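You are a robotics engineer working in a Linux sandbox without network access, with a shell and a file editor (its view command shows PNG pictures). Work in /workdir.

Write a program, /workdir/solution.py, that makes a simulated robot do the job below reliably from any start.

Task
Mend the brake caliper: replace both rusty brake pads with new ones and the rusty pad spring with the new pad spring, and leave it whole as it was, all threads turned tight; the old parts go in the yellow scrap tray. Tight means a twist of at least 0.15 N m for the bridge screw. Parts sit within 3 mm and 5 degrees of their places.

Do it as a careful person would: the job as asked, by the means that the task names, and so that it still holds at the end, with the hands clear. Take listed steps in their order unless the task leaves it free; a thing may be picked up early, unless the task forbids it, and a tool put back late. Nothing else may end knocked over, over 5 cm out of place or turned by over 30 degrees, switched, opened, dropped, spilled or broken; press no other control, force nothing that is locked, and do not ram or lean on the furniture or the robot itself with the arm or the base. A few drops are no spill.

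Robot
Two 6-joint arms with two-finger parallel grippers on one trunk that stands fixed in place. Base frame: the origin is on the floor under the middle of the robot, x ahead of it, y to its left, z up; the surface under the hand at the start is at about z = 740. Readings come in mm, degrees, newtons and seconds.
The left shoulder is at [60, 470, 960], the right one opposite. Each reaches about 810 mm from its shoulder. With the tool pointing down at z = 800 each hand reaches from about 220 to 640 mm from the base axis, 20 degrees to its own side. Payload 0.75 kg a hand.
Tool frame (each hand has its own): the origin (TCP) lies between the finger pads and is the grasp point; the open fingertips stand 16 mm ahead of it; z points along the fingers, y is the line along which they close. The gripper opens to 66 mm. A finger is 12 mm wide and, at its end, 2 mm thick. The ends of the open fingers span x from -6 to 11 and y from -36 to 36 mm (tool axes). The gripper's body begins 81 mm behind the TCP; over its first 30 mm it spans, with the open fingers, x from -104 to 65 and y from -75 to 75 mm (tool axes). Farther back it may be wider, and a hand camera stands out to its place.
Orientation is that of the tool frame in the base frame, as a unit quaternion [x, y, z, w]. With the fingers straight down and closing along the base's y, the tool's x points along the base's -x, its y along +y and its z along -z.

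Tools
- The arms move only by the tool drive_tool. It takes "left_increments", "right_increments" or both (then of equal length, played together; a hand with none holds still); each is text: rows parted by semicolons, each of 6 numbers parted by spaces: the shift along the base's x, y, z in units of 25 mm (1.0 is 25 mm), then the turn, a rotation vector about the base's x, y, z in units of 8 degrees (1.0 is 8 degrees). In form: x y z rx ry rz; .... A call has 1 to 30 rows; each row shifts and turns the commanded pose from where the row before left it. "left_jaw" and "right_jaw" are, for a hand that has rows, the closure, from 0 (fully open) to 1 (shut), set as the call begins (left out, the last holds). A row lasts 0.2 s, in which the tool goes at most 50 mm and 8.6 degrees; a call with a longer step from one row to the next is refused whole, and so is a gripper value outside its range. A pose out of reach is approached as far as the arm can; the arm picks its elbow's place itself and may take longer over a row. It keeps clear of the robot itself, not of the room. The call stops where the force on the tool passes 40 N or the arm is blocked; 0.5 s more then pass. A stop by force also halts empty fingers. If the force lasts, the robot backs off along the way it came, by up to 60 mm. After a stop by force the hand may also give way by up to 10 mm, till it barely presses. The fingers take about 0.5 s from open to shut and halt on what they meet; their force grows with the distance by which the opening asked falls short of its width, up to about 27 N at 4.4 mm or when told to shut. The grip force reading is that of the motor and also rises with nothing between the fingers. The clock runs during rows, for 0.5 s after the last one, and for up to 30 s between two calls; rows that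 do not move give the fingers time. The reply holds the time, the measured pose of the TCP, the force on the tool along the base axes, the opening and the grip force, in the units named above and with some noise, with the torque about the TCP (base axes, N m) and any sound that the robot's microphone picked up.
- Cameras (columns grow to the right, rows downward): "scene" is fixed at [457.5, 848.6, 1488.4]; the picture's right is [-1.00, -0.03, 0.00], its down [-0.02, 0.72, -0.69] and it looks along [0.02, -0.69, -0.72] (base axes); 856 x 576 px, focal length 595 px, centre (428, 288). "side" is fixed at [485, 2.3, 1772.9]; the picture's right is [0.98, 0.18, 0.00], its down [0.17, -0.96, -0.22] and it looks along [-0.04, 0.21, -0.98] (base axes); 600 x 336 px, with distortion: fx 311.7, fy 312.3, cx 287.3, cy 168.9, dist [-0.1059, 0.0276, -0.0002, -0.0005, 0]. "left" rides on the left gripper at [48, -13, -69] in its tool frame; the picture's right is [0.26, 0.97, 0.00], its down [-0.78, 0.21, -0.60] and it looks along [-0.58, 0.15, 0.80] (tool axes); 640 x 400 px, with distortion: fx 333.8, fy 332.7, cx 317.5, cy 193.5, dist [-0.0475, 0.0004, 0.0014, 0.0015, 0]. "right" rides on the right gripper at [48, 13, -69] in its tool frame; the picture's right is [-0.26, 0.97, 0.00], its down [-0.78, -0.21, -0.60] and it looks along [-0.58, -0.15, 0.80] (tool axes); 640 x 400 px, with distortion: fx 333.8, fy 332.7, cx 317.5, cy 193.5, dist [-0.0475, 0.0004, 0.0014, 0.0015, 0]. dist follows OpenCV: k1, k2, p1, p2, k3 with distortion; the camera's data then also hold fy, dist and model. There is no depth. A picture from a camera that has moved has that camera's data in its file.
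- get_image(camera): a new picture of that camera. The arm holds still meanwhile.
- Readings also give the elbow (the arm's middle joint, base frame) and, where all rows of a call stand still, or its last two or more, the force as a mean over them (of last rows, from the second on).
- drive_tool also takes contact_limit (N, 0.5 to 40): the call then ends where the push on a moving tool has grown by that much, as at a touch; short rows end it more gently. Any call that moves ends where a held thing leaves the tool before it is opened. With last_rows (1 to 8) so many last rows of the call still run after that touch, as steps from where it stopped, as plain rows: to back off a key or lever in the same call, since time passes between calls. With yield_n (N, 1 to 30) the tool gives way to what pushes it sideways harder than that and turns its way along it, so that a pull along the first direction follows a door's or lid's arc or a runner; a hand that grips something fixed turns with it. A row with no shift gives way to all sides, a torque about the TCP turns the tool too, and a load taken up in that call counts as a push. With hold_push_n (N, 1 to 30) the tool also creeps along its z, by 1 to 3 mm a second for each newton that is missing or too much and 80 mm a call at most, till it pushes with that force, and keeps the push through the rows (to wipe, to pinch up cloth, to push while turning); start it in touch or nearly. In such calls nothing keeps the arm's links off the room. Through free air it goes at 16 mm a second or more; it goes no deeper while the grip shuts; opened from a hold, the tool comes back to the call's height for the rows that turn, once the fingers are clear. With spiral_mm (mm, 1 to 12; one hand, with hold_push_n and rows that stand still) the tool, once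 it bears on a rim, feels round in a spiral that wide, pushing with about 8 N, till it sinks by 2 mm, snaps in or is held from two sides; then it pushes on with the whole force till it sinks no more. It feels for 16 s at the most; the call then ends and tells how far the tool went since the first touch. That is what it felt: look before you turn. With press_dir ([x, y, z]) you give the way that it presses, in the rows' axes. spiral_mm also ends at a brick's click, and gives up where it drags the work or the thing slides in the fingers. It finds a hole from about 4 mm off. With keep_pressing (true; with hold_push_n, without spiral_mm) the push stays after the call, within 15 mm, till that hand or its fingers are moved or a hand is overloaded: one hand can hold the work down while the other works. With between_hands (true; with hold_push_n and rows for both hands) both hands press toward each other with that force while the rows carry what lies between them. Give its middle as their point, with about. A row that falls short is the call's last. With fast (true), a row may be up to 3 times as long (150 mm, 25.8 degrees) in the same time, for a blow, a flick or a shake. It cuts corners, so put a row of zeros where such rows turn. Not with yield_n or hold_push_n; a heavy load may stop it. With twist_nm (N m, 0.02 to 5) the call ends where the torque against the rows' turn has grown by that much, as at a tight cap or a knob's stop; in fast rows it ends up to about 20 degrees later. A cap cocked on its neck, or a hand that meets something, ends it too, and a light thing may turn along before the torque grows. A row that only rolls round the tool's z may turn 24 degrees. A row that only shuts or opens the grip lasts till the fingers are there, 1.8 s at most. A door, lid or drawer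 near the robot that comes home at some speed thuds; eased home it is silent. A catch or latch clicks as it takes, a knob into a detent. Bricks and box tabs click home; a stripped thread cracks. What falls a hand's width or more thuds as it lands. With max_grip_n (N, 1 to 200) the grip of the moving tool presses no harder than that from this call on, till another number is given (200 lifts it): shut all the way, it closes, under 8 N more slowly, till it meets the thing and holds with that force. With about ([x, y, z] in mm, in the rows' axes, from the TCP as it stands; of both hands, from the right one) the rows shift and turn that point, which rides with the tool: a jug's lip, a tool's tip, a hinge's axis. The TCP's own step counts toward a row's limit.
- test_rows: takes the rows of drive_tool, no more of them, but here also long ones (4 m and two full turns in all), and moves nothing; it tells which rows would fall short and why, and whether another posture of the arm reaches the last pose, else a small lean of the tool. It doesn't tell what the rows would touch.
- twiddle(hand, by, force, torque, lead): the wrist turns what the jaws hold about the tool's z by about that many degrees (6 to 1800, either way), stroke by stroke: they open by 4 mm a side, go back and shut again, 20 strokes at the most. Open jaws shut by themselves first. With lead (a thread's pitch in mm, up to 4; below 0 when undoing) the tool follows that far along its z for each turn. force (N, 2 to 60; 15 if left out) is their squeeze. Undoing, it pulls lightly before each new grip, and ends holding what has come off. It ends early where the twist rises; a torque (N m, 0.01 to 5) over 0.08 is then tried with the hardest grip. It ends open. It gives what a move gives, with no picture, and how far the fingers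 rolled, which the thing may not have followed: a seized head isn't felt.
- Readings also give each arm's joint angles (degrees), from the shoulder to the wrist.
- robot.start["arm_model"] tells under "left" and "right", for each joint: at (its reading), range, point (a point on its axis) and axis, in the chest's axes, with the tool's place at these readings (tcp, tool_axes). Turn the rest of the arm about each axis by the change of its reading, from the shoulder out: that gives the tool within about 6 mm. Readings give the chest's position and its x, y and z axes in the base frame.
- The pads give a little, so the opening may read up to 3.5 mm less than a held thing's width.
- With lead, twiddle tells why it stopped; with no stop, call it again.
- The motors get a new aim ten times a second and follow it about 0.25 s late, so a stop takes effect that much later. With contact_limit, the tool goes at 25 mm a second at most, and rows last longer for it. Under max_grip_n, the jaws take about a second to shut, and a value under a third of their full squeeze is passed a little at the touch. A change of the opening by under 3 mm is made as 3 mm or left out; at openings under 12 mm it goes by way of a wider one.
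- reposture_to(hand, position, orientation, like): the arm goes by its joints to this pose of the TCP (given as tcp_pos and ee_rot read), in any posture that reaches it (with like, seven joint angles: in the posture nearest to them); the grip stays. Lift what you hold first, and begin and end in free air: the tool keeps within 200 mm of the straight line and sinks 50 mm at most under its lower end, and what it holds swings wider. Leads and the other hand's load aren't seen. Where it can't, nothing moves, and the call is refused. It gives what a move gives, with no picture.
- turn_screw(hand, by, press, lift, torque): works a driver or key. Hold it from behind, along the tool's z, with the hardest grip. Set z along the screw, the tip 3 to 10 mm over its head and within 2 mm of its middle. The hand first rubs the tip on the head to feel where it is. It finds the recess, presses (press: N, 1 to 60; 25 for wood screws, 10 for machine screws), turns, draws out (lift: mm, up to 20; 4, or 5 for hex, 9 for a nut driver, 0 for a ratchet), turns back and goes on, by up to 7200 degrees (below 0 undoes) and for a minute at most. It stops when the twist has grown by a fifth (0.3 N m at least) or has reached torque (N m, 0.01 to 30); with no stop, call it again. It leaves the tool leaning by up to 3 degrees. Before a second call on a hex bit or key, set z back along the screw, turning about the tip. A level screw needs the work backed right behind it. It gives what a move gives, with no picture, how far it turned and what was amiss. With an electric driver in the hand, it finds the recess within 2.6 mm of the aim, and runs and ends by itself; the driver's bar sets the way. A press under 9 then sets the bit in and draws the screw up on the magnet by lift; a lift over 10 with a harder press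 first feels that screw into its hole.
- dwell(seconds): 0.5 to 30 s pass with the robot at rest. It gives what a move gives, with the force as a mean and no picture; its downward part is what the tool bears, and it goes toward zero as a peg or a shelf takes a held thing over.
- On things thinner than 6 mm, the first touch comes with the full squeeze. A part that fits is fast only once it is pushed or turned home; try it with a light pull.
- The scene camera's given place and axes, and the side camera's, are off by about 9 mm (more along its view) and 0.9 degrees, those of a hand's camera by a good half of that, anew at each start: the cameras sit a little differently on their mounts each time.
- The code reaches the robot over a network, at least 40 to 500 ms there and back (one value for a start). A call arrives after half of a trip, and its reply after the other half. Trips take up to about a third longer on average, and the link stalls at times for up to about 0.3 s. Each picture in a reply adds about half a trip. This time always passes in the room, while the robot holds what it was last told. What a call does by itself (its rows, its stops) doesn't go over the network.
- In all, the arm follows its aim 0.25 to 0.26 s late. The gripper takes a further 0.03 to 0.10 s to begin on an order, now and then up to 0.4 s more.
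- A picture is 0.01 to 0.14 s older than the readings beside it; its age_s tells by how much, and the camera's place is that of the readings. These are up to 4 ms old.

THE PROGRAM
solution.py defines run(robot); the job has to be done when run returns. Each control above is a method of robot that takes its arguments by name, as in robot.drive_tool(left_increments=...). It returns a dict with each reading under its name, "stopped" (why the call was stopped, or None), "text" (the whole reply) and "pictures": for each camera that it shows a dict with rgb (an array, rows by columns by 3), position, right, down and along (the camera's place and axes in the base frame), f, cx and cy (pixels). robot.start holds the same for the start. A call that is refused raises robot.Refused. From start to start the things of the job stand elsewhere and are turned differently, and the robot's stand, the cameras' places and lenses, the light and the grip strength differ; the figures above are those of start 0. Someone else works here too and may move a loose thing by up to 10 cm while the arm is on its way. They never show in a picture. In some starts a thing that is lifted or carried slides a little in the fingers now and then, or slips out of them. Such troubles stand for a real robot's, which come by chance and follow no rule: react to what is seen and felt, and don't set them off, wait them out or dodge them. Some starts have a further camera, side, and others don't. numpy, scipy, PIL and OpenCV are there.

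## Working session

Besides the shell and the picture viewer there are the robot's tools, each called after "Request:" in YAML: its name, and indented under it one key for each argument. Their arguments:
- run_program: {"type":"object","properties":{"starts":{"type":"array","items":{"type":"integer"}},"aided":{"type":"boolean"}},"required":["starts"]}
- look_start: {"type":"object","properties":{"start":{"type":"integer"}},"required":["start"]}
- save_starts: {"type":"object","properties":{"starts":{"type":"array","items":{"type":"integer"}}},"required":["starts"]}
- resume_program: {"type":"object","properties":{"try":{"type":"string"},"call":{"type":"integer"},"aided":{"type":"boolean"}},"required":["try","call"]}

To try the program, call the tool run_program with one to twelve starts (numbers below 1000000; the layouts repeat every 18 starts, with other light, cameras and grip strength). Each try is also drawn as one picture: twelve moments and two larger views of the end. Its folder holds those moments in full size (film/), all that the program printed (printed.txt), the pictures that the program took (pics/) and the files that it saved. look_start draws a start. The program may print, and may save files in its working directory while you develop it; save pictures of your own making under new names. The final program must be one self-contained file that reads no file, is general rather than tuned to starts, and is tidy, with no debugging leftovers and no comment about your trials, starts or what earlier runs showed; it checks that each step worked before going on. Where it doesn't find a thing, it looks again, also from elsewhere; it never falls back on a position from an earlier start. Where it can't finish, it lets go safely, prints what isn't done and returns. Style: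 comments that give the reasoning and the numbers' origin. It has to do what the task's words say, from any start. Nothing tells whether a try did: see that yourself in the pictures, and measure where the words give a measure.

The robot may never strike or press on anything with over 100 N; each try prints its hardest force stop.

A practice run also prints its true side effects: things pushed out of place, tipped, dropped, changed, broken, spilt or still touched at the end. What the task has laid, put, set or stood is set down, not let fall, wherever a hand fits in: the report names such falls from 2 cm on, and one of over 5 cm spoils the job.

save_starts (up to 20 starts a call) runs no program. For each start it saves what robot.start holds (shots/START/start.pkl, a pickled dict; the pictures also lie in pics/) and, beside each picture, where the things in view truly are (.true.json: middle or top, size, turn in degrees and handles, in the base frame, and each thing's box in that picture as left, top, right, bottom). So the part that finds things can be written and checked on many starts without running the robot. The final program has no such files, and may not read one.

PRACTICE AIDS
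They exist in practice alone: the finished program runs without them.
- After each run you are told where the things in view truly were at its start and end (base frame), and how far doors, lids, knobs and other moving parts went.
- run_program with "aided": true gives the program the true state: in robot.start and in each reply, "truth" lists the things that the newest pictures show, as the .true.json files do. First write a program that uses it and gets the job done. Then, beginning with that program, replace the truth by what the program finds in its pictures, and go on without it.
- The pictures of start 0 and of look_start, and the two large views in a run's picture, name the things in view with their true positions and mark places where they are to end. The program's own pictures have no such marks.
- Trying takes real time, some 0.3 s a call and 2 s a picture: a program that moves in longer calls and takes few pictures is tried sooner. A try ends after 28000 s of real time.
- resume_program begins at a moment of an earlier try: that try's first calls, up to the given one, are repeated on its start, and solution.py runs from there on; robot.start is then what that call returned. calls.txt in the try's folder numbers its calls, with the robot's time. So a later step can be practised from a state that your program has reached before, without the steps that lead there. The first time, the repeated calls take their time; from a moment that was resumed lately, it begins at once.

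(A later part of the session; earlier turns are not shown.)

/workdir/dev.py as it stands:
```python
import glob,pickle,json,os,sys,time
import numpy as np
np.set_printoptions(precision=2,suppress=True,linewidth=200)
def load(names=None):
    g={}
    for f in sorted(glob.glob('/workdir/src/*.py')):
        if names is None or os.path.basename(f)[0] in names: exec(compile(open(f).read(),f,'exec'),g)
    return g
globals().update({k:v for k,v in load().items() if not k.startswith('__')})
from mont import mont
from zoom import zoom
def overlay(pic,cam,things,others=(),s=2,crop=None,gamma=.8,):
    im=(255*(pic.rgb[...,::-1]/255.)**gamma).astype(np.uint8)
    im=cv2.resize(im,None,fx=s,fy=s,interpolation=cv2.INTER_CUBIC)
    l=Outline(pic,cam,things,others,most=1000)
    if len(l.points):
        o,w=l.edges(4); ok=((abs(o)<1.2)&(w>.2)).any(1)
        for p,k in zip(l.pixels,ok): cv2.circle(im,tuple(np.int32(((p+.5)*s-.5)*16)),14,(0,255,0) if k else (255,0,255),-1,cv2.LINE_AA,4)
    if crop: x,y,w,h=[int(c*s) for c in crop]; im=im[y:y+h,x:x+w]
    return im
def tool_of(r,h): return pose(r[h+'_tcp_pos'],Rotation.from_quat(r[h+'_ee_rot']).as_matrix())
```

```bash
cd /workdir && cat src/j_job.py
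```

```text
# ---------------------------------------------------------------------------------------------
# The job.
# ---------------------------------------------------------------------------------------------

def make_pad(name, plate):
    # The tab is 4.7 thick and stands 12 mm over the deck; the fingertips stop 2.5 mm above that.
    grips = pinches((-4.65, 0, 22.5), EX, 4.5, 10)
    # A pad that lies flat can be stood up by the edges of its tab, or only moved by its body.
    makeshifts = [*all_round([(-4.65, 0, 21), (-4.65, 0, 24)], EY, 27.5, 12, 1),
                  *all_round([(-4.65, 0, 26)], EX, 4.5, 10, 1),
                  *all_round([(0, y, z) for y in (-30, 0, 30) for z in (-22, 3)], EX, 13.5, 12, 2),
                  *all_round([(x, y, -9) for x in (-3, 3) for y in (-25, 25)], EZ, 45.4, 12, 3)]
    return Part(name, pad_shape(plate), plate, 360, 64, grips, makeshifts,
                [(rot_y(90), 25), (rot_y(-90), 30)])


def make_spring(name, paint):
    # By the sides of its hump; across its ends only if it cannot be reached otherwise.
    grips = pinches((0, 0, 3.5), EY, 20, 10) + pinches((0, 0, 4), EX, 37.3, 10, 4)
    # A skew grip turns the spring square to the fingers as they shut.
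    makeshifts = [grip for axis, width, skews in ((EY, 20, (0, 15, -15, 28, -28, 40, -40)), (EX, 37.3, (0, 20, -20)))
                  for skew in skews for slant in (-16, -8, 0, 8, 16) for along in ((-10, 0, 10) if width == 20 else (0,))
                  for grip in pinches(rot_z(90) @ axis * along + EZ * 3, rot_z(skew) @ axis, width,
                                      12 + (skew / 11) ** 2, 1 + abs(skew) / 10 + (slant / 7) ** 2 + width // 30, slant)]
    makeshifts += [*all_round([(0, -9, 6), (0, 9, 6)], EX, 37.3, 10, 2),
                   *all_round([(x, 0, z) for x in (-12, 12) for z in (8, 11)], EY, 18.5, 12, 2),
                   *all_round([(0, -29, .4), (0, 29, .4)], EX, 37.3, 10, 3, (8, 5), 15)]
    # From its back it is taken by one wing and turned until it stands on the other, past upright;
    # let go, it tips over the right way up.
    tilts = [(rot_x(side * angle), angle / 3) for angle in (25, 45, 60, 67, 74) for side in (1, -1)]
    return Part(name, spring_shape(paint), paint, 180, 28, grips, makeshifts, [*tilts, (rot_x(180), 50)])


def make_bridge():
    return Part("bridge", bridge_shape(), YELLOW, 180, 30, pinches((0, 0, 9.5), EX, 25.2, 7),
                all_round([(0, y, 12) for y in (-25, 0, 25)], EX, 25.2, 10, 1))


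PAD_SEATS = [pose((side * PAD_SEAT, 0, PAD_HEIGHT), rot_z(90 + 90 * side)) for side in (-1, 1)]
SPRING_SEATS = [pose((0, 0, SPRING_SEAT), rot_z(yaw)) for yaw in (0, 180)]
BRIDGE_SEATS = [pose((0, 0, DECK), rot_z(yaw)) for yaw in (0, 180)]
RACK_SLOTS = [pose((x, 0, 36)) for x in (-27, 27)]
SCREW_SEATS = [pose((0, side * SCREW_SPAN, HEAD_SEAT)) for side in (1, -1)]


class Job(Handler):
    def __init__(self, robot):
        self.caliper = Thing("caliper", caliper_shape(), RED, resting(0, 180))
        self.rack = Thing("rack", rack_shape(), BLUE, resting(0, 180))
        self.key = Thing("hex key", key_shape(), GREEN, resting(0, 360))
        self.tray = Thing("scrap tray", tray_shape(), YELLOW, resting(0, 180))
        self.bridge = make_bridge()
        self.screws = [Thing(which + " screw", screw_shape()) for which in ("first", "second")]
        self.old_pads = [make_pad("rusty pad", RUST) for _ in range(2)]
        self.new_pads = [make_pad("new pad", BLUE) for _ in range(2)]
        self.old_spring, self.new_spring = make_spring("rusty spring", RUST), make_spring("new spring", STEEL)
        self.unsure, self.bridge_stuck = [], False
        for parts, seats in (([self.bridge], BRIDGE_SEATS), ([self.old_spring, self.new_spring], SPRING_SEATS),
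                             (self.old_pads + self.new_pads, PAD_SEATS)):
            for part in parts:
                part.niches += [(self.caliper, seat) for seat in seats]
        for pad in self.new_pads:
            pad.niches += [(self.rack, slot @ pose(rotation=rot_z(yaw))) for slot in RACK_SLOTS for yaw in (0, 180)]
        super().__init__(robot, [self.caliper, self.rack, self.key, self.tray, self.bridge, *self.screws,
                                 *self.old_pads, *self.new_pads, self.old_spring, self.new_spring])

    def steps(self):
        first, second = self.screws
        return [("find the parts", self.survey),
                ("undo the first screw", lambda: Spinner(self, first).undo()),
                ("undo the second screw", lambda: Spinner(self, second).undo()),
                ("take off the bridge", self.remove_bridge),
                ("scrap the rusty spring", lambda: self.scrap(self.old_spring)),
                ("scrap the first rusty pad", lambda: self.scrap(self.old_pads[0])),
                ("scrap the second rusty pad", lambda: self.scrap(self.old_pads[1])),
                ("fit the first new pad", lambda: self.fit_pad(1)),
                ("fit the second new pad", lambda: self.fit_pad(2)),
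                ("fit the new spring", self.fit_spring),
                ("put the bridge back", self.fit_bridge),
                ("drop the first screw into its hole", lambda: Spinner(self, first).centre()),
                ("drop the second screw into its hole", lambda: Spinner(self, second).centre()),
                ("tighten the first screw", lambda: self.tighten(first)),
                ("tighten the second screw", lambda: self.tighten(second))]

    def attempt(self, step):
        """Runs a step. After a mishap it frees the hand and begins that step again."""
        for tries_left in range(11, -1, -1):
            try:
                self.free_hand()
                return step()
            except Trouble as trouble:
                if isinstance(trouble, Lost):
                    self.forget(trouble.thing)
                if not tries_left:
                    raise
                print("  %s; trying again" % trouble)

    def free_hand(self):
        """Sets down what the hand holds, or draws it back from what it is at."""
        arm = self.busy
        if arm and arm.held:
            self.put_aside(arm)
        elif arm and self.room(arm.place(), arm.gap, self.scenery()) < 5:
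            arm.open_to(max(arm.gap, 20))
            arm.glide(backed(arm.place(), 30), 5)

    def let_down(self):
        """The last resort for a held part: straight down onto whatever is below, and let go."""
        arm = self.busy
        if arm and arm.held:
            for _ in range(25):
                if arm.lower(raised(arm.place(), -12), 6, presses=(2,)) > 6:
                    break
            self.release(arm, None, arm.held.place(), spread(5, 5))

    def withdraw(self):
        """Leaves the hands empty and clear of the work, however the job has ended."""
        for action in (self.free_hand, self.let_down, lambda: self.use(None)):
            try:
                action()
            except Trouble as trouble:
                print("  %s" % trouble)

    def need(self, thing):
        """Looks for a thing unless its place is known."""
        fallen = isinstance(thing, Part) and thing.last is not None
        if not (thing.known() or (fallen and self.locate(thing)) or self.find(thing, 6 if fallen else 30)):
            raise Trouble("the %s is nowhere to be seen" % thing.name)

    def locate(self, part):
        """Finds a part that has fallen or been moved, whichever way up and wherever it has come to rest."""
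        part.doubted = True
        for point in islice(self.leads(part), 5):
            # What shows in the tray may be other scrap that has toppled, so it is tried last.
            for place in sorted(self.whereabouts(part, point), key=self.in_tray):
                self.lay(part, place)
                if part.base is self.tray and part.paint == RUST:
                    return True
                if sum(self.inspect(part, 190, bearing) for bearing in (-50, 50)) > .8:
                    return True
                self.put(part, None, None, SURE)
        return False

    def lay(self, part, place):
        """Believes a part at a pose: in or on a fixture that it touches, else on the bench."""
        touched = [base for base in (self.caliper, self.rack)
                   if base.shape.clearance(carry(inv(base.place()) @ place, part.shape.spots)).min() < 3]
        base = self.tray if self.in_tray(place) else touched[0] if touched else None
        flat = level(place, [rest for rest, _ in part.stances])
        if base:
            self.put(part, base, inv(base.place()) @ place, spread(2, 3))
        elif abs(place - flat)[2, 3] < 4 and angle_between(place[2, :3], flat[2, :3]) < 6:
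            self.put(part, None, flat, upright_doubt(flat, 2, 2) + spread(.4, 1))
        else:
            self.put(part, None, place, spread(2, 3))

    def in_tray(self, place):
        return self.tray.known() and (abs(carry(inv(self.tray.place()), place[:3, 3])) < (72, 97, 55)).all()

    def seated(self, part, seats):
        """Whether a part sits within the task's 3 mm and 5 degrees, less what the pictures may err."""
        if part.base is not self.caliper:
            return False
        misses = [change_between(seat, part.on(self.caliper)) for seat in seats]
        return any(norm(miss[:3]) < 2.7 and norm(miss[3:]) < 4.3 for miss in misses)

    def survey(self):
        for arm in self.arms:
            self.learn_fingers(Picture(self.robot.start["pictures"][arm.side]), arm)
        for arm in self.arms:
            self.go(arm, PARKED)
        for part, seat in [(self.bridge, BRIDGE_SEATS[0]), *zip(self.screws, SCREW_SEATS),
                           *zip(self.old_pads, PAD_SEATS), (self.old_spring, SPRING_SEATS[0])]:
            self.put(part, self.caliper, seat, SURE)
        self.need(self.caliper)
        # Views from several sides tell each arm's joint errors apart.
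        for arm in sorted(self.arms, key=lambda each: each is not self.busy):
            seen = [self.inspect(self.caliper, distance, bearing, [arm], [self.bridge])
                    for distance, bearing in ((300, 0), (230, -70), (200, 70), (180, 140), (180, -130))]
            if np.count_nonzero(seen) < 2:
                raise Lost(self.caliper, "does not show to the %s hand" % arm.side)
        for pad, slot in zip(self.new_pads, RACK_SLOTS):
            self.put(pad, self.rack, slot, SURE)
        self.need(self.rack)
        self.sort_out_pads()
        if not self.key.known():
            self.find(self.key, tries=5)    # only to keep clear of it
        self.need(self.new_spring)
        self.need(self.tray)
        self.floor = BENCH

    def sort_out_pads(self):
        """Tells which way each new pad's lining faces, by which of the two outlines fits better."""
        agreed = np.zeros((2, 2))
        for bearing in (-60, 60):
            self.inspect(self.rack, 200, bearing)
            arm = self.busy
            picture = self.snap(arm)
            for k, pad in enumerate(self.new_pads):
                for flip in (0, 1):
                    place = pad.place() @ pose(rotation=rot_z(180 * flip))
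                    agreed[k, flip] += fit(picture, arm.camera(), [(pad.shape, place)], self.scenery(arm, [pad]),
                                           spread(.4, .4), place[:3, 3]).count
        for pad, flip in zip(self.new_pads, agreed.argmax(1)):
            self.put(pad, self.rack, pad.local @ pose(rotation=rot_z(180 * flip)), spread((.7, 1.5, .5), 1))

    def take(self, part, places, lift, care=1., extra=0.):
        """Gets a part into a hand that can bring it to one of the places, by way of the bench if need be."""
        for _ in range(6):
            self.need(part)
            cost, arm, grip, relay = self.plan(part, places, lift, care, extra)
            if np.isinf(cost):
                self.bring_out(part)
                continue
            self.pick(arm, part, grip)
            if relay is None:
                return arm
            self.set_down(arm, None, relay)
        raise Trouble("no good grip on the " + part.name)

    def remove_bridge(self):
        """The loose screws hang in the bridge and go with it."""
        self.need(self.bridge)
        if self.bridge_stuck and self.seated(self.bridge, BRIDGE_SEATS):
            # It did not come off before, so a screw may still be in its thread.
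            self.seat_screws()
            for screw in self.screws:
                Spinner(self, screw).undo()
        self.bridge_stuck = False
        if self.bridge.base is self.caliper:
            self.hang_screws(SCREW_FREE)
            places = self.bench_places(self.bridge)
            way = norm(places[:, :3, 3] - self.caliper.place()[:3, 3], axis=1) / 200
            # The middle of the bench is the only part that both arms reach; it is kept free.
            extra = way + 3 * (abs(places[:, 1, 3]) < 130)
            try:
                arm = self.take(self.bridge, places, 25, extra=extra)
            except Stuck:
                self.bridge_stuck = True
                raise
            self.hang_screws(0)
            self.set_down(arm, None, self.best_place(arm, places, 25, extra))
        self.hang_screws(9)

    def hang_screws(self, rise):
        for screw, seat in zip(self.screws, SCREW_SEATS):
            self.put(screw, self.bridge, raised(seat, rise - DECK), SURE)

    def tray_places(self, part):
        """Poses on the tray's floor, 12 mm from its wall and 15 mm from the other scrap."""
        others = [(each.shape, each.on(self.tray)) for each in self.riders(self.tray) if each is not self.tray]
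        places = []
        for local in (pose((x, y, TRAY_FLOOR + part.rests[0][2, 3] - BENCH), rot_z(yaw))
                      for x in range(-48, 49, 16) for y in range(-72, 73, 18) for yaw in range(0, 360, 20)):
            points = carry(local, part.shape.spots[::8])
            if (abs(points[:, :2]) < (63, 88)).all() and all(
                    shape.clearance(carry(inv(place), points)).min() > 15 for shape, place in others):
                places.append(local)
        return self.tray.place() @ np.array(places).reshape(-1, 4, 4)

    def scrap(self, part):
        self.need(self.tray)
        self.need(part)
        if part.base is self.tray:
            return
        if not self.inspect(self.tray, 300):
            raise Lost(self.tray, "is not where it was")
        places = self.tray_places(part)
        # Scrap goes near the wall, which leaves room for the rest.
        extra = -abs(carry(inv(self.tray.place()), places[:, :3, 3])[:, 0]) / 100 + .5
        arm = self.take(part, places, 50, extra=extra)
        local = inv(self.tray.place()) @ self.best_place(arm, places, 50, extra)
        self.travel(arm, self.carrying(arm, raised(self.tray.place() @ local, 50)))
        if not self.shows_paint(self.check_hold(arm, self.tray), arm, self.tray):
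            self.forget(self.tray)
            self.need(self.tray)
            local = inv(self.tray.place()) @ self.best_place(arm, self.tray_places(part), 50)
        self.set_down(arm, self.tray, local)

    def fit_pad(self, count):
        """Sees to it that so many new pads are seated."""
        for pad in self.new_pads:
            self.need(pad)
        pads = [pad for pad in self.new_pads if not self.seated(pad, PAD_SEATS)]
        if len(pads) <= 2 - count:
            return
        places = self.caliper.place() @ np.array(
            [seat for seat in PAD_SEATS if not any(self.seated(pad, [seat]) for pad in self.new_pads)])
        # A pad that has gone astray comes first; else the pairing that strains the arms least.
        pads.sort(key=lambda pad: (pad.base is not self.caliper, pad.base is self.rack))
        if len(pads) == 2 and pads[0].base is self.rack:
            costs = [sum(self.plan(pad, place[None], pad.draw, 2)[0] for pad, place in zip(order, places))
                     for order in (pads, pads[::-1])]
            pads, places = pads[::1 if costs[0] < costs[1] else -1], places[:1]
        arm = self.take(pads[0], places, pads[0].draw, 2)
        seat = self.hover(arm, places, 70)
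        # The window is 2 mm longer than the pad; the slot beside the disc 1.5 mm wider.
        out = EX * np.sign(seat[0, 3])
        self.corner_first(arm, seat, EY, 41, 52, 10, [
            (6, -4.5, -3.5 * out, 1), (-7, -4.5, -3.5 * out, 1), (-7, 4.5, 3 * out, 1), (-10, 5.5, 3 * out, .3),
            (-16, 3.5, 3 * out, 0), (-30, 1, 3 * out, 0), (-48, 0, out, 0)])
        self.seat(arm, seat)

    def fit_spring(self):
        self.need(self.new_spring)
        if self.seated(self.new_spring, SPRING_SEATS):
            return
        places = self.caliper.place() @ np.array(SPRING_SEATS)
        arm = self.take(self.new_spring, places, 28, 2)
        seat = self.hover(arm, places, 35)
        # It passes between the tabs, 18 mm above its seat, with 1.8 mm to spare on either side.
        self.corner_first(arm, seat, EX, 19, 18, 15, [
            (5, -3.5, ORIGIN, 1), (-5, -3.5, ORIGIN, 1), (-5, 4, ORIGIN, 1), (-9, 3.5, ORIGIN, 0)])
        arm.settle(self.carrying(arm, raised(self.caliper.place() @ seat, 9)), 1, 2)
        self.seat(arm, seat)

    def hover(self, arm, places, height):
        """Brings the held part over the seat that suits its grip, by way of a place from which both
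        show well. Returns that seat in the caliper's axes."""
        seat = inv(self.caliper.place()) @ self.best_place(arm, places, height)
        for back in (45, 0):
            tool = backed(self.carrying(arm, raised(self.caliper.place() @ seat, height)), back)
            if arm.joints_for(tool) is not None:
                self.travel(arm, tool)
                self.check_hold(arm, self.caliper)
        self.best_place(arm, self.caliper.place() @ seat[None], height)     # it may have slid on the way
        return seat

    def corner_first(self, arm, seat, along, half, rim, tilt, stages):
        """Enters a close opening with one lower corner, then slides to that end and levels out.

        The arm's aim scatters by more than the play, but a tilted part has several mm of it.
        Each stage gives that corner's height over the rim, its shift toward its own end, a
        further shift, and the share of the tilt that is left. All is in the caliper's axes."""
        def tool(end, height, shift, aside, tilted):
            corner = seat[:3, 3] + end * half + bottom
            local = turned(seat, np.cross(EZ, end) * tilt * tilted, corner)
            return self.carrying(arm, self.caliper.place() @ shifted(local, end * shift + aside + EZ * (rim + height)))

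        bottom = EZ * arm.held.shape.corners[:, 2].min()
        ends = sorted((along, -along), key=lambda each: arm.strain(tool(each, *stages[0])))
        if arm.strain(tool(ends[1], *stages[0])) > 6:
            ends[1] = ends[0]
        for end in (ends[0], ends[0], ends[1]):
            arm.glide(tool(end, *stages[0]), 5)
            arm.settle(tool(end, *stages[0]), 1.2, 2, carry(arm.held.on(arm), bottom))
            self.check_hold(arm, self.caliper)
            lowest = carry(arm.held.on(arm), bottom)
            arm.settle(tool(end, *stages[0]), 1.2, 2, lowest)
            if all(arm.lower(tool(end, *stage), 2.5, lowest, (0, 3)) < 3.5 for stage in stages[1:]):
                return
            arm.glide(raised(arm.place(), arm.miss(tool(end, *stages[0]))[2] + 10), 4)
            self.check_hold(arm, self.caliper)
        raise Trouble("the %s does not go into the caliper" % arm.held.name)

    def seat(self, arm, seat):
        """Lowers the part until it bears, lets it go, and measures how it sits."""
        part = arm.held
        high = arm.lower(self.carrying(arm, self.caliper.place() @ seat), 1)
        if high > 5:
            arm.glide(raised(arm.place(), part.draw), 4)
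            raise Trouble("the %s does not reach its seat" % part.name)
        self.release(arm, self.caliper, seat, spread(1.5, 2.5))
        if not sum([self.sees(arm, part), self.inspect(part, 170, 60, [arm])]):
            raise Lost(part, "does not show in its seat")
        if not self.seated(part, [seat]):
            raise Trouble("the %s sits askew" % part.name)

    def fit_bridge(self):
        self.need(self.bridge)
        if self.seated(self.bridge, BRIDGE_SEATS):
            return self.seat_screws()
        places = self.caliper.place() @ np.array(BRIDGE_SEATS)
        self.inspect(self.bridge, 170, 90)
        arm = self.take(self.bridge, places, 30, 2)
        self.hang_screws(0)
        seat = self.hover(arm, places, 30)

        def tool(height, shift=ORIGIN):
            return self.carrying(arm, shifted(self.caliper.place() @ seat, shift + EZ * height))

        arm.glide(tool(16), 4)
        arm.settle(tool(16), .8, 1.5)
        high = arm.lower(tool(0), 1.5, presses=(2, 4))
        # Its hollow feet go over bushes 4 mm high; on top of them it circles until it drops.
        for radius in (1.5, 3, 4.5):
            for angle in range(0, 360, 90):
                if high > 2:
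                    arm.follow(arm.path_through([tool(-3, rot_z(angle + more) @ EX * radius)
                                                 for more in (22, 45, 67, 90)]), touching=True)
                    high = -arm.miss(tool(0))[2]
        if high > 2:
            arm.glide(tool(30), 4)
            raise Trouble("the bridge does not sit down")
        self.release(arm, self.caliper, seat, spread(.5, .5))
        self.seat_screws()

    def seat_screws(self):
        for screw, place in zip(self.screws, SCREW_SEATS):
            self.put(screw, self.caliper, raised(place, SCREW_FREE), spread(.3, 1))

    def tighten(self, screw):
        if not Spinner(self, screw).tighten():
            self.unsure.append("the twist on the %s read too low" % screw.name)


def run(robot):
    job = Job(robot)
    steps = job.steps()
    try:
        while steps:
            print(steps[0][0])
            job.attempt(steps[0][1])
            steps.pop(0)
        print("Not done: %s." % "; ".join(job.unsure) if job.unsure else "The caliper is mended.")
    except Trouble as trouble:
        print("Stopped, since %s. Not done: %s." % (trouble, "; ".join(name for name, _ in steps)))
    job.withdraw()
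```

```bash
cd /workdir && cat x_dev.py x_carry.py bd.sh build.sh trv.sh; ls runs; ls runs/043*
```

```text
# ---- development harness ----
import pickle as _pk, time as _tm, traceback as _tb, builtins as _bi
np.set_printoptions(precision=1, suppress=True, linewidth=250)
RESUME = None
STOP_AFTER = None
LIMIT = 4500
_T = open('trace.txt', 'w', buffering=1)
_S = dict(calls=0, time=0., truth=None, pics=0, job=None, origin=None, depth=0)
def tr(*a): _bi.print('%4d %5.0f' % (_S['calls'], _S['time']), *a, file=_T)
def print(*a): tr('##', *a); (a and str(a[0]).startswith(('  ', 'Stopped', 'The ', 'Not'))) and _bi.print('%d %.0fs' % (_S['calls'], _S['time']), *a)
class _Spy:
    def __init__(s, robot): s._r, s.start, s.Refused = robot, robot.start, robot.Refused
    def __getattr__(s, name):
        f = getattr(s._r, name)
        def g(**k):
            _S['calls'] += 1
            if _S['time'] > LIMIT: raise RuntimeError('harness time limit')
            try: r = f(**k)
            except s.Refused as e: tr('REFUSED', name, e); raise
            _S['time'] = r.get('time', _S['time'])
            if name == 'get_image':
                _S['pics'] += 1; t = r.get('truth'); _S['truth'] = t['things'] if isinstance(t, dict) else t; _S['data'] = r['pictures'][k['camera']]
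            else:
                extra = [l for l in r['text'].split('\n') if not l.startswith(('chest', 'left_', 'right_', 'time', 'left ', 'right '))]
                if r.get('stopped') or 'out of reach' in r['text'] or 'sound' in r['text'] or 'hear' in r['text']: tr('REPLY', name, r.get('stopped'), '|', ' '.join(extra)[:200])
            return r
        return g
_NAMES = {'new pad': ('new brake pad', 0), 'rusty pad': ('rusty brake pad', 0), 'new spring': ('new pad spring', 6.3), 'rusty spring': ('rusty pad spring', 6.3),
          'bridge': ('pad bridge', 8), 'first screw': ('bridge screw', -8.5), 'second screw': ('bridge screw', -8.5), 'scrap tray': ('yellow scrap tray', 20)}
def _rel(thing):
    job = _S['job']; P = thing.place()
    if job.caliper.known():
        C = job.caliper.place(); C = C @ pose(rotation=rot_z(180 * (C[0, 0] < 0))); P = inv(C) @ P
    return P
def _vs(thing):
    if thing.name not in _NAMES or not thing.known(): return ''
    n, dz = _NAMES[thing.name]; P = _rel(thing); c = carry(P, (0, 0, dz)); s = 'at %s yaw %.0f tilt %.0f' % (c, yaw_of(P), angle_between(P[:3, 2], EZ))
    ts = [t for t in _S['truth'] or [] if t['name'] == n]
    if ts and _S['origin'] is not None:
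        t = min(ts, key=lambda t: norm(t['centre'] - _S['origin'] - c))
        s += ' ERR %s yaw %.0f tilt %s' % (c - (t['centre'] - _S['origin']), wrapped(yaw_of(P) - t['yaw'] - 90, 180), t.get('tilt'))
    return s
_fits = []
_fit = fit
def fit(*a, **k): r = _fit(*a, **k); _S['fit'] = r; return r
def _wrap(cls, name, before=None, after=None):
    f = getattr(cls, name)
    def g(self, *a, **k):
        if before: before(self, *a, **k)
        r = f(self, *a, **k)
        if after: after(r, self, *a, **k)
        return r
    setattr(cls, name, g)
def _state(job):
    ref = lambda b: None if b is None else ('arm', job.arms.index(b)) if b in job.arms else ('thing', job.things.index(b))
    plain = lambda o, skip: {k: v for k, v in vars(o).items() if k not in skip and isinstance(v, (int, float, str, bool, np.ndarray, np.generic, type(None)))}
    return dict(state=job.state.copy(), doubt=job.doubt.copy(), things=[(ref(t.base), plain(t, ('errors', 'base', 'span', 'paint'))) for t in job.things],
                arms=[(ref(a.held), plain(a, ('errors', 'held', 'span'))) for a in job.arms], busy=ref(job.busy), job=plain(job, ('state', 'doubt', 'busy')), casts=job.casts)
def _restore(job, st):
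    de = lambda r: None if r is None else (job.arms if r[0] == 'arm' else job.things)[r[1]]
    job.state[:] = st['state']; job.doubt[:] = st['doubt']; job.busy = de(st['busy']); vars(job).update(st['job']); job.casts = st['casts']
    for t, (b, v) in zip(job.things, st['things']): vars(t).update(v); t.base = de(b)
    for a, (h, v) in zip(job.arms, st['arms']): vars(a).update(v); a.held = de(h)
def _b_learn(self, picture, arm, thing, along=(), **k): _S['pre'] = _state(self); _S['was'] = inv(arm.camera()) @ thing.place()
def _a_learn(ok, self, picture, arm, thing, along=(), **k):
    f = _S['fit']; now = inv(arm.camera()) @ thing.place(); d = change_between(np.eye(4), inv(_S['was']) @ now, thing.shape.middle)
    tr('  learn#%d p%d' % (len(_fits), _S['pics']), arm.side[0], thing.name, 'ok' if ok else 'NO', '%d/%.2f' % (f.count, f.share), 'd %.1f/%.1f' % (norm(d[:3]), norm(d[3:])), _vs(thing))
    st = _S['pre']; st['doubt'] = st['doubt'].astype(np.float32)
    _fits.append(dict(pic=_S['pics'], call=_S['calls'], side=arm.side, thing=self.things.index(thing) if thing in self.things else None, along=[self.things.index(x) for x in along], k=k, st=st, ok=ok, truth=_S['truth']))
_wrap(Cell, 'learn', _b_learn, _a_learn)
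_pics = {}
def _a_pic(p, self, camera): _pics[_S['pics']] = dict(_S['data'], rgb=cv2.imencode('.jpg', np.asarray(_S['data']['rgb'], np.uint8), [1, 97, cv2.IMWRITE_JPEG_SAMPLING_FACTOR, cv2.IMWRITE_JPEG_SAMPLING_FACTOR_444])[1], camera=camera)
_wrap(Cell, 'picture', None, _a_pic)
_drv = []
_wrap(Arm, 'drive', lambda self, aims, *a, **k: _S.update(d0=(self.joints.copy(), self.aim.copy())), lambda r, self, aims, *a, **k: _drv.append(dict(
    side=self.side, call=_S['calls'], t=_S['time'], q0=_S['d0'][0], aim0=_S['d0'][1], aims=np.array(aims), q=self.joints.copy(), aim=self.aim.copy(), sag=self.sag.copy(), touching=self.touching,
    held=bool(self.held), stop=r, k=k, M=self.reply[self.side + '_moment'], F=self.reply[self.side + '_wrist_force'], gap=self.gap)))
_wrap(Arm, 'settle', lambda self, *a, **k: _S.update(c0=_S['calls']), lambda r, self, target, s=0, u=0, point=TIP, **k: tr('  settle', r, _S['calls'] - _S['c0'], self.miss(target, point)))
_wrap(Arm, 'lower', None, lambda r, self, target, e=0, point=TIP, *a, **k: tr('  lower %.1f' % r, self.miss(target, point)))
_wrap(Arm, 'shut', None, lambda r, self: tr('  shut %.1f force %.0f' % (self.gap, self.reply[self.side + '_gripper_force'])))
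_wrap(Handler, 'pick', lambda self, arm, part, g: tr('pick', part.name, arm.side, 'w', g.width, 'x%.1f' % g.extra, 'lean %.0f' % angle_between((part.place() @ g.pose)[:3, 2], -EZ), arm.rough_joints(part.place() @ g.pose).round(), _vs(part)))
_wrap(Handler, 'set_down', lambda self, arm, base, local: tr('set_down', base and base.name, local[:3, 3], '%.0f' % yaw_of(local)))
_wrap(Handler, 'release', lambda self, arm, base, local, d: tr('release', _vs(arm.held), 'lead', (arm.aim - arm.joints - arm.sag)))
_wrap(Mover, 'find', lambda self, thing, *a, **k: tr('find', thing.name), lambda r, self, thing, *a, **k: tr('found', r, r and thing.place()[:3, 3], r and round(yaw_of(thing.place()))))
_wit = []
_wrap(Mover, 'witnesses', None, lambda r, self, point: _wit.append(dict(pics=list(range(_S['pics'] - len(r) + 1, _S['pics'] + 1)), cams=[w.camera for w in r], st=_state(self), truth=_S['truth'], point=point)))
_wrap(Mover, 'whereabouts', lambda self, part, near: tr('whereabouts', part.name, near), lambda r, self, part, near: (_wit[-1].update(thing=self.things.index(part), found=r), tr(' wit#%d' % (len(_wit) - 1), *['%s up %s' % (p[:3, 3], p[2, :3]) for p in r])))
_wrap(Job, 'locate', None, lambda r, self, part: tr('located', r, part.base and part.base.name, r and part.place()[2, :3], _vs(part)))
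_wrap(Handler, 'plan_aside', None, lambda r, self, part, *a: tr('aside', r[0].side, 'rel', r[1].pose[:3, 2], 'tip', carry(r[1].pose, TIP), 'w', r[1].width, 'to', r[2][:3, 3], 'up', r[2][2, :3], 'lean %.0f' % angle_between((r[2] @ r[1].pose)[:3, 2], -EZ)))
_wrap(Handler, 'refit', lambda self, p, arm: _S.update(was0=arm.held.on(arm)), lambda r, self, p, arm: tr('  refit', change_between(_S['was0'], arm.held.on(arm), TIP), 'gap %.1f' % arm.gap))
_wrap(Spinner, '__init__', None, lambda r, self, *a: tr('spinner', self.arm.side, self.lean, self.low, self.high))
_wrap(Spinner, 'let_go', lambda self, held: tr(' stroke', 'ok' if held else 'MISS', 'gap %.1f' % self.arm.gap, 'flats', self.flats, 'rise %.1f' % self.rise()))
_wrap(Spinner, 'lifts_out', None, lambda r, self: tr(' lifts', r))
_wrap(Spinner, 'force_on', None, lambda r, self, a: tr(' twist %.2f' % r))
_job_init, _steps, _attempt, _run = Job.__init__, Job.steps, Job.attempt, run
def _init(self, robot):
    _job_init(self, robot); _S['job'] = self
    if RESUME:
        ck = _pk.load(open(RESUME, 'rb')); _restore(self, ck['st']); _S.update(calls=ck['calls'], origin=ck['origin'], first=ck['step'], album=ck['album'])
        self.album = [(np.unpackbits(g).reshape(400, 640) > 0, Lens(dict(l, rgb=np.zeros((400, 640)))), c) for g, l, c in ck['album']]
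        r = robot.dwell(seconds=.5)
        for a in self.arms: a.note(r)
Job.__init__ = _init
def _my_steps(self):
    st = _steps(self); _S['names'] = [n for n, _ in st]; _S['k'] = _S.get('first', 0)
    return st[_S['k']:STOP_AFTER]
Job.steps = _my_steps
def _my_attempt(self, step):
    alb = [(np.packbits(g), dict(f=l.focal[0], fy=l.focal[1], cx=l.centre[0], cy=l.centre[1], dist=l.dist), c) for g, l, c in self.album]
    _pk.dump(dict(st=_state(self), calls=_S['calls'], origin=_S['origin'], step=_S['k'], album=alb), open('ck%02d.pkl' % _S['k'], 'wb'))
    tr('CHECKPOINT', _S['k']); _S['k'] += 1
    return _attempt(self, step)
Job.attempt = _my_attempt
def run(robot):
    spy = _Spy(robot); t0 = _tm.time()
    global RESUME
    if isinstance(RESUME, list):
        r = robot.dwell(seconds=.5); here = np.r_[r['left_tcp_pos'], r['right_tcp_pos']]
        def off(p):
            st = _pk.load(open(p, 'rb'))['st']; s0 = _pk.load(open(p.rsplit('/', 1)[0] + '/start.pkl', 'rb'))
            class R: start = s0
            return norm(here - np.concatenate([Arm(R, side).forward(v['joints'])[:3, 3] for side, (_, v) in zip(('left', 'right'), st['arms'])]))
        RESUME = min(RESUME, key=off); _bi.print('resume', RESUME[14:], '%.1f' % off(RESUME))
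    if RESUME: spy.start = _pk.load(open(RESUME.rsplit('/', 1)[0] + '/start.pkl', 'rb'))
    else:
        t = robot.start.get('truth'); t = t['things'] if isinstance(t, dict) else t
        b = [x for x in t or [] if x['name'] == 'pad bridge']
        if b: _S['origin'] = np.array([*b[0]['centre'][:2], 740.])
    _pk.dump(dict(spy.start), open('start.pkl', 'wb'))
    try: _run(spy)
    except Exception: e = _tb.format_exc(); tr(e); _bi.print(e[-700:])
    finally:
        _pk.dump(dict(fits=_fits, pics=_pics, drv=_drv, wit=_wit), open('fits.pkl', 'wb'))
        _bi.print('calls %d pics %d sim %.0fs real %.0fs cpu %.0fs' % (_S['calls'], _S['pics'], _S['time'], _tm.time() - t0, _tm.process_time()))


# ---- carries parts to and fro, to practise ----
def _carry(job, part, rng):
    job.need(part); places = job.bench_places(part); goal = rng.uniform((330, -250), (420, 250))
    extra = norm(places[:, :2, 3] - goal, axis=1) / 30 + rng.random(len(places))
    arm = job.take(part, places, 25, extra=extra)
    if part is job.bridge: job.hang_screws(0)
    job.set_down(arm, None, job.best_place(arm, places, 25, extra))
    if part is job.bridge: job.hang_screws(9)
def _carry_steps(self):
    rng = np.random.default_rng(0); _S['k'] = 20
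    return [('carry', lambda p=p: _carry(self, p, rng)) for p in [self.bridge, self.bridge, self.new_spring] * 6]
Job.steps = _carry_steps
#!/bin/sh
# bd.sh ["run/ckNN run/ckNN ..."|-] [STOP_AFTER]
cd /workdir; cat src/*.py x_dev.py $X > solution.py
if [ -n "$1" ] && [ "$1" != "-" ]; then echo "RESUME = ['/workdir/runs/%s.pkl' % p for p in '$1'.split()]" >> solution.py
  for p in $1; do k=$(echo $p | sed 's/.*ck0*//'); echo $p $(grep "CHECKPOINT ${k:-0}\$" runs/${p%/*}/trace.txt | awk '{print $1}'); done; fi
[ -n "$2" ] && echo "STOP_AFTER = $2" >> solution.py
python3 -c "import ast;ast.parse(open('solution.py').read())"
#!/bin/bash
# usage: build.sh main.py  -> solution.py
cd /workdir; cat src/*.py $@ > solution.py; python3 -m py_compile solution.py
#!/bin/sh
# trv.sh run from to : trace without the routine caliper fits
awk -v a=$2 -v b=$3 '$1>=a && $1<=b' /workdir/runs/$1/trace.txt | grep -v "caliper ok\|CHECKPOINT" | sed 's/  */ /g; s/\[ /[/g; s/ \]/]/g; s/learn#/#/; s/ tilt / t/g; s/ yaw / y/g' | cut -c1-${4:-150}
026_start2
030_start17
031_start6
032_start0
032_start11
032_start14
032_start15
032_start2
032_start4
032_start7
032_start8
033_start15
034_start0
035_start2
036_start11
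037_start2
038_start11
039_start0
039_start11
039_start19
039_start2
039_start21
039_start31
039_start34
039_start35
040_start0
041_start2
042_start7
043_start15
calls.txt
ck20.pkl
ck21.pkl
ck22.pkl
ck23.pkl
film
film.png
fits.pkl
pics
printed.txt
solution.py
start.pkl
trace.txt
```

```bash
cd /workdir && ./trv.sh 043_start15 380 480 200; sed -n 405,440p runs/043_start15/calls.txt | cut -c1-260; cat t_drv.py; cat fv.py
```

```text
 381 822 ## carry
 381 822 pick bridge left w 25.2 x0.0 lean 30 [-13. 35. 119. -71. 28. 123.] at [-132.1 200.4 8.4] y-160 t0
 385 834 #0 p1 l bridge ok 87/0.99 d 2.8/0.2 at [-130.4 199. 8.] y-159 t0 ERR [3.6 -2. -0.] y1 t0
 388 838 #1 p2 l bridge ok 106/0.97 d 0.9/0.2 at [-131.2 199.7 8.] y-160 t0 ERR [2.8 -1.3 -0.] y0 t0
 389 840 settle True 0 [-1.1 0.4 0.3 -0.1 0.1 -0.1]
 390 840 #2 p3 l bridge ok 119/0.98 d 0.3/0.0 at [-131.4 199.7 8.] y-160 t0 ERR [2.6 -1.3 0.] y0 t0
 391 842 settle True 0 [0.1 -0.3 0.2 -0.3 0.1 -0.1]
 392 844 shut 25.2 force 22
 393 846 settle True 0 [0.1 0.6 -1.5 -0.2 0.3 0.1]
 394 846 #3 p4 l bridge ok 95/0.90 d 0.8/0.3 at [-131.3 198. 39.7] y-160 t1 ERR [2.7 -3. -0.3] y-0 t0
 394 846 set_down None [445. -75. 740.] -140
 399 872 #4 p5 l bridge ok 96/0.90 d 0.3/0.1 at [-81.5 -175. 33.] y-139 t0 ERR [1.5 -2. -0.] y-0 t1
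 401 875 settle True 0 [0.2 0.9 0.4 0.1 0.3 0.1]
 403 878 release at [-79.4 -178. 7.4] y-140 t1 ERR [3.6 -5. -25.6] y-1 t1 lead [0.2 1.2 0.8 0.3 0. -0.5]
 407 884 ## carry
 407 884 pick bridge right w 25.2 x0.0 lean 0 [44. 64. 51. 3. 65. 92.] at [-79.3 -178.1 8.2] y-140 t0 ERR [3.7 -5.1 -24.8] y-1 t1
 413 909 #5 p6 r bridge ok 60/0.95 d 2.5/0.4 at [-80.1 -176. 8.1] y-140 t0 ERR [1.9 0. 0.1] y-0 t0
 416 912 #6 p7 r bridge ok 69/0.93 d 0.7/0.2 at [-80.3 -176.2 8.1] y-140 t0 ERR [1.7 -0.2 0.1] y-0 t0
 418 914 settle True 1 [-0.7 -0.1 0.6 -0. -0. 0.5]
 419 914 #7 p8 r bridge ok 77/0.99 d 0.1/0.0 at [-80.2 -176.2 8.1] y-140 t0 ERR [1.8 -0.2 0.1] y-0 t0
 420 916 settle True 0 [-0.2 -0.3 0.9 0.2 0.1 0.3]
 421 918 shut 25.2 force 22
 423 921 settle True 1 [-0.9 -1.2 -2.7 0.6 -0.3 0.1]
 424 921 #8 p9 r bridge ok 81/0.89 d 1.1/0.3 at [-78.8 -175.6 40.4] y-140 t1 ERR [2.2 -0.6 -0.6] y-0 t1
 424 921 set_down None [370. -125. 740.] -80
 426 929 #9 p10 r bridge ok 80/0.92 d 0.2/0.2 at [-155.4 -219.6 38.1] y-80 t1 ERR [2.6 0.4 -0.9] y0 t1
 430 934 REPLY drive_tool stopped in row 1 (right hand): the force on the tool passed its limit at 40 N (the readings are from after the stop); the commanded pose is now the measured one | stops so fa
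 432 936 settle False 4 [-3.8 -6.4 -15.7 -1.4 1.1 -0.2]
 433 936 REPLY drive_tool stopped in row 1 (right hand): the force on the tool passed its limit at 40 N (the readings are from after the stop); the commanded pose is now the measured one | stops so fa
 434 937 release at [-152.7 -216.8 34.1] y-80 t2 ERR [5.3 3.2 -4.9] y0 t1 lead [-0. 0. -0. 0.1 0.1 -0.2]
 438 943 ## carry
 438 943 pick new spring right w 20 x0.0 lean 0 [24. 47. 88. 3. 46. 54.] at [-66.4 -385.3 6.4] y147 t0 ERR [2.6 0.7 0.4] y0 t0
 441 953 #10 p11 r new spring ok 146/0.99 d 0.9/0.1 at [-66.6 -385.7 6.6] y147 t0 ERR [2.4 0.3 0.6] y0 t0
 443 955 #11 p12 r new spring ok 153/0.96 d 0.4/0.1 at [-66.3 -386. 6.5] y147 t0 ERR [2.7 0. 0.5] y0 t0
 446 958 settle True 1 [0.2 -0. 1.5 0.3 -0.6 0.2]
 447 958 #12 p13 r new spring ok 130/0.91 d 0.2/0.0 at [-66.4 -386. 6.5] y147 t0 ERR [2.6 0. 0.5] y0 t0
 449 961 settle True 1 [1. -0.2 0.9 -0.1 -0.4 -0.1]
 450 962 shut 20.0 force 22
 451 964 settle True 0 [0.3 0.6 1.9 0.1 -0.1 0.2]
 452 964 #13 p14 r new spring ok 128/0.84 d 0.6/0.6 at [-67. -386.9 35.5] y147 t1 ERR [3. 0.1 0.5] y0 t0
 452 964 set_down None [470. -175. 740.] 160
 454 970 #14 p15 r new spring ok 125/0.83 d 0.2/0.3 at [-56.4 -274.2 29.8] y161 t0 ERR [2.6 -0.2 0.8] y-0 t0
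 456 973 settle True 0 [0.7 -1. 2.2 0.1 -0.1 0.1]
 457 974 release at [-55.7 -271.6 6.3] y160 t0 ERR [3.3 2.4 -22.7] y-1 t0 lead [-0.3 1.2 0.4 -0.1 -0.5 -0.4]
 461 980 ## carry
 461 980 pick bridge right w 25.2 x0.0 lean 0 [47. 51. 78. 3. 51. 35.] at [-152.5 -216.7 8.2] y-80 t0 ERR [3.5 1.3 -27.8] y0 t0
 464 986 #15 p16 r bridge ok 61/0.88 d 6.2/1.0 at [-150.3 -222.1 8.2] y-81 t0 ERR [5.7 -4.1 -27.8] y-1 t0
 467 988 #16 p17 r bridge ok 54/0.74 d 1.2/0.2 at [-149.7 -222.9 8.3] y-81 t0 ERR [6.3 -4.9 -27.7] y-1 t0
 469 991 REPLY drive_tool stopped in row 2 (right hand): the force on the tool passed its limit at 41 N (the readings are from after the stop); the commanded pose is now the measured one | stops so fa
 473 995 REPLY drive_tool stopped in row 2 (right hand): the force on the tool passed its limit at 45 N (the readings are from after the stop); the commanded pose is now the measured one | stops so fa
 476 999 REPLY drive_tool stopped in row 2 (right hand): the force on the tool passed its limit at 42 N (the readings are from after the stop); the commanded pose is now the measured one | stops so fa
 477 1000 settle False 9 [-4.9 -6.4 -16.6 -1.7 1.6 -0.2]
 478 1000 #17 p18 r bridge NO 0/0.00 d 0.0/0.0 at [-149.7 -222.9 8.3] y-81 t0 ERR [2.3 -9.9 -27.7] y-1 t0
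 478 1000 ## the bridge is not where it was; trying again
 478 1000 whereabouts bridge [375.3 -122.5 740.1]
405 878.9 s drive_tool
406 880.5 s drive_tool
407 882.1 s drive_tool
408 883.6 s drive_tool
409 891.2 s drive_tool
410 896.6 s drive_tool
411 897.8 s drive_tool
412 904.6 s drive_tool
413 909.2 s drive_tool
414 909.3 s get_image
415 910.6 s reposture_to
416 911.8 s drive_tool
417 911.9 s get_image
418 913.5 s drive_tool
419 914.3 s drive_tool
420 914.4 s get_image
421 916.4 s drive_tool
422 918.0 s drive_tool
423 920.2 s drive_tool
424 921.1 s drive_tool
425 921.2 s get_image
426 928.9 s drive_tool
427 929.0 s get_image
428 930.3 s reposture_to
429 932.1 s drive_tool
430 933.3 s drive_tool
431 933.9 s drive_tool
432 934.7 s reposture_to
433 935.7 s drive_tool
434 936.4 s drive_tool
435 937.3 s reposture_to
436 938.1 s drive_tool
437 940.1 s drive_tool
438 941.7 s drive_tool
439 943.1 s drive_tool
440 947.8 s drive_tool
from fv import *
np.set_printoptions(precision=1,suppress=True,linewidth=200)
run=sys.argv[1];a,b=map(int,sys.argv[2:4]);d,job=logs(run)
for v in d['drv']:
    if a<=v['call']<=b:
        f=[f for f in d['fits'] if f['call']<=v['call']][-1];restore(job,f['st']);arm=job.arms[v['side']=='right']
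        C=job.caliper.place();P=arm.place(v['q']);P0=arm.place(v['q0'])
        print(v['call'],len(v['aims']),'tip',carry(P,TIP)-C[:3,3],'turn',change_between(P0,P)[3:],'F',np.array(v['F']),'M',np.round(v['M'],2),'gap %.1f'%v['gap'],v['stop'] and v['stop'][:20])
# offline replay of logged fits:  fv.py run:fit run:fit ...  -> v/fv.png
from dev import *
import cv2
G=Job.__init__.__globals__
_runs={}
def logs(run):
    if run not in _runs:
        _runs.clear()
        d=pickle.load(open('runs/%s/fits.pkl'%run,'rb'));st=pickle.load(open('runs/%s/start.pkl'%run,'rb'))
        class R: start=st
        _runs[run]=d,Job(R)
    return _runs[run]
def restore(job,st):
    de=lambda r:None if r is None else (job.arms if r[0]=='arm' else job.things)[r[1]]
    job.state[:]=st['state'];job.doubt[:]=st['doubt'];job.busy=de(st['busy']);vars(job).update(st['job'])
    for t,(b,v) in zip(job.things,st['things']): vars(t).update({k:x for k,x in v.items() if k!='paint'});t.base=de(b)
    for a,(h,v) in zip(job.arms,st['arms']): vars(a).update(v);a.held=de(h)
def pic(run,n):
    d,job=logs(run);p=d['pics'][n];return Picture(dict(p,rgb=cv2.imdecode(p['rgb'],1)),job.casts[p['camera']])
def state(run,k):
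    d,job=logs(run);f=d['fits'][k];restore(job,f['st']);arm=job.arms[f['side']=='right']
    return job,pic(run,f['pic']),arm,job.things[f['thing']] if f['thing'] is not None else arm.fingers,f
def tile(job,p,arm,thing,size=330,paint=None):
    px=p.pixels(carry(inv(arm.camera())@thing.place(),thing.shape.corners));lo,hi=px.min(0),px.max(0);w=min(400,max(hi-lo)+40);c=np.clip((lo+hi)/2,w/2,p.size-w/2)
    s=size/w;crop=(*(c-w/2),w,w);im=overlay(p,arm.camera(),[(thing.shape,thing.place())],job.scenery(arm,[thing]),s,crop);out=[cv2.resize(im,(size,size))]
    if paint is not None:
        x,y,w,_=map(int,crop);out.append(cv2.resize(cv2.cvtColor(np.uint8(255*p.paint[paint][y:y+w,x:x+w]),cv2.COLOR_GRAY2BGR),(size,size)))
    return np.vstack(out)
if __name__=='__main__':
    ims=[]
    for a in sys.argv[1:]:
        run,k=a.split(':');job,p,arm,thing,f=state(run,int(k));ims.append(tile(job,p,arm,thing,paint=thing.paint))
    cv2.imwrite('v/fv.png',np.hstack(ims))
```

```bash
cd /workdir && grep -n "find\|found" runs/032_start15/trace.txt | head -20; for r in runs/03[29]_*; do echo $r $(grep -A12 "find hex key" $r/trace.txt | grep found | head -1); done; ls runs/043_start15/film
```

```text
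1:   0     0 ## find the parts
5:   6    22 find caliper
7:   9    30 found True [526.7  98.9 740.1] -1
18:  40   109 find rack
20:  49   135 found True [ 576.7 -163.5  740. ] -1
23:  56   146 find hex key
25:  62   162 found True [ 372.5 -213.5  740. ] -180
26:  62   162 find new spring
28:  67   174 found True [ 458.3 -286.4  740. ] 147
29:  67   174 find scrap tray
31:  74   188 found True [535.9 377.7 740.5] 2
runs/032_start0 62 167 found True [ 315.8 -162.2 739.9] -179
runs/032_start11 60 153 found True [ 318.7 -366.4 739.8] 179
runs/032_start14 62 161 found True [ 369.1 -411.1 740. ] 0
runs/032_start15 62 162 found True [ 372.5 -213.5 740. ] -180
runs/032_start2 59 167 found True [ 323.2 -261.2 740.2] -1
runs/032_start4 65 190 found True [ 326. -264.6 740. ] -180
runs/032_start7 59 173 found True [ 322.1 -264.3 740. ] 1
runs/032_start8 60 156 found True [ 321.4 -263.5 740. ] -180
runs/039_start0 62 170 found True [ 316.1 -162.4 739.9] -179
runs/039_start11 60 153 found True [ 319.2 -365.9 739.8] 179
runs/039_start19 62 166 found True [ 323.6 -464.3 740. ] 1
runs/039_start2 63 172 found True [ 322.8 -260.1 740. ] -1
runs/039_start21 62 176 found True [ 329.6 -261.5 740. ] 1
runs/039_start31 61 161 found True [ 316.1 -366.9 740. ] 0
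runs/039_start34 62 158 found True [ 323.9 -361.2 740. ] 0
runs/039_start35 59 169 found True [ 320.4 -263. 740. ] 0
00_0s.png
01_124s.png
02_269s.png
03_644s.png
04_1056s.png
05_1418s.png
06_2053s.png
07_2573s.png
08_2934s.png
09_3497s.png
10_3952s.png
11_4406s.png
```

View /workdir/runs/043_start15/film.png

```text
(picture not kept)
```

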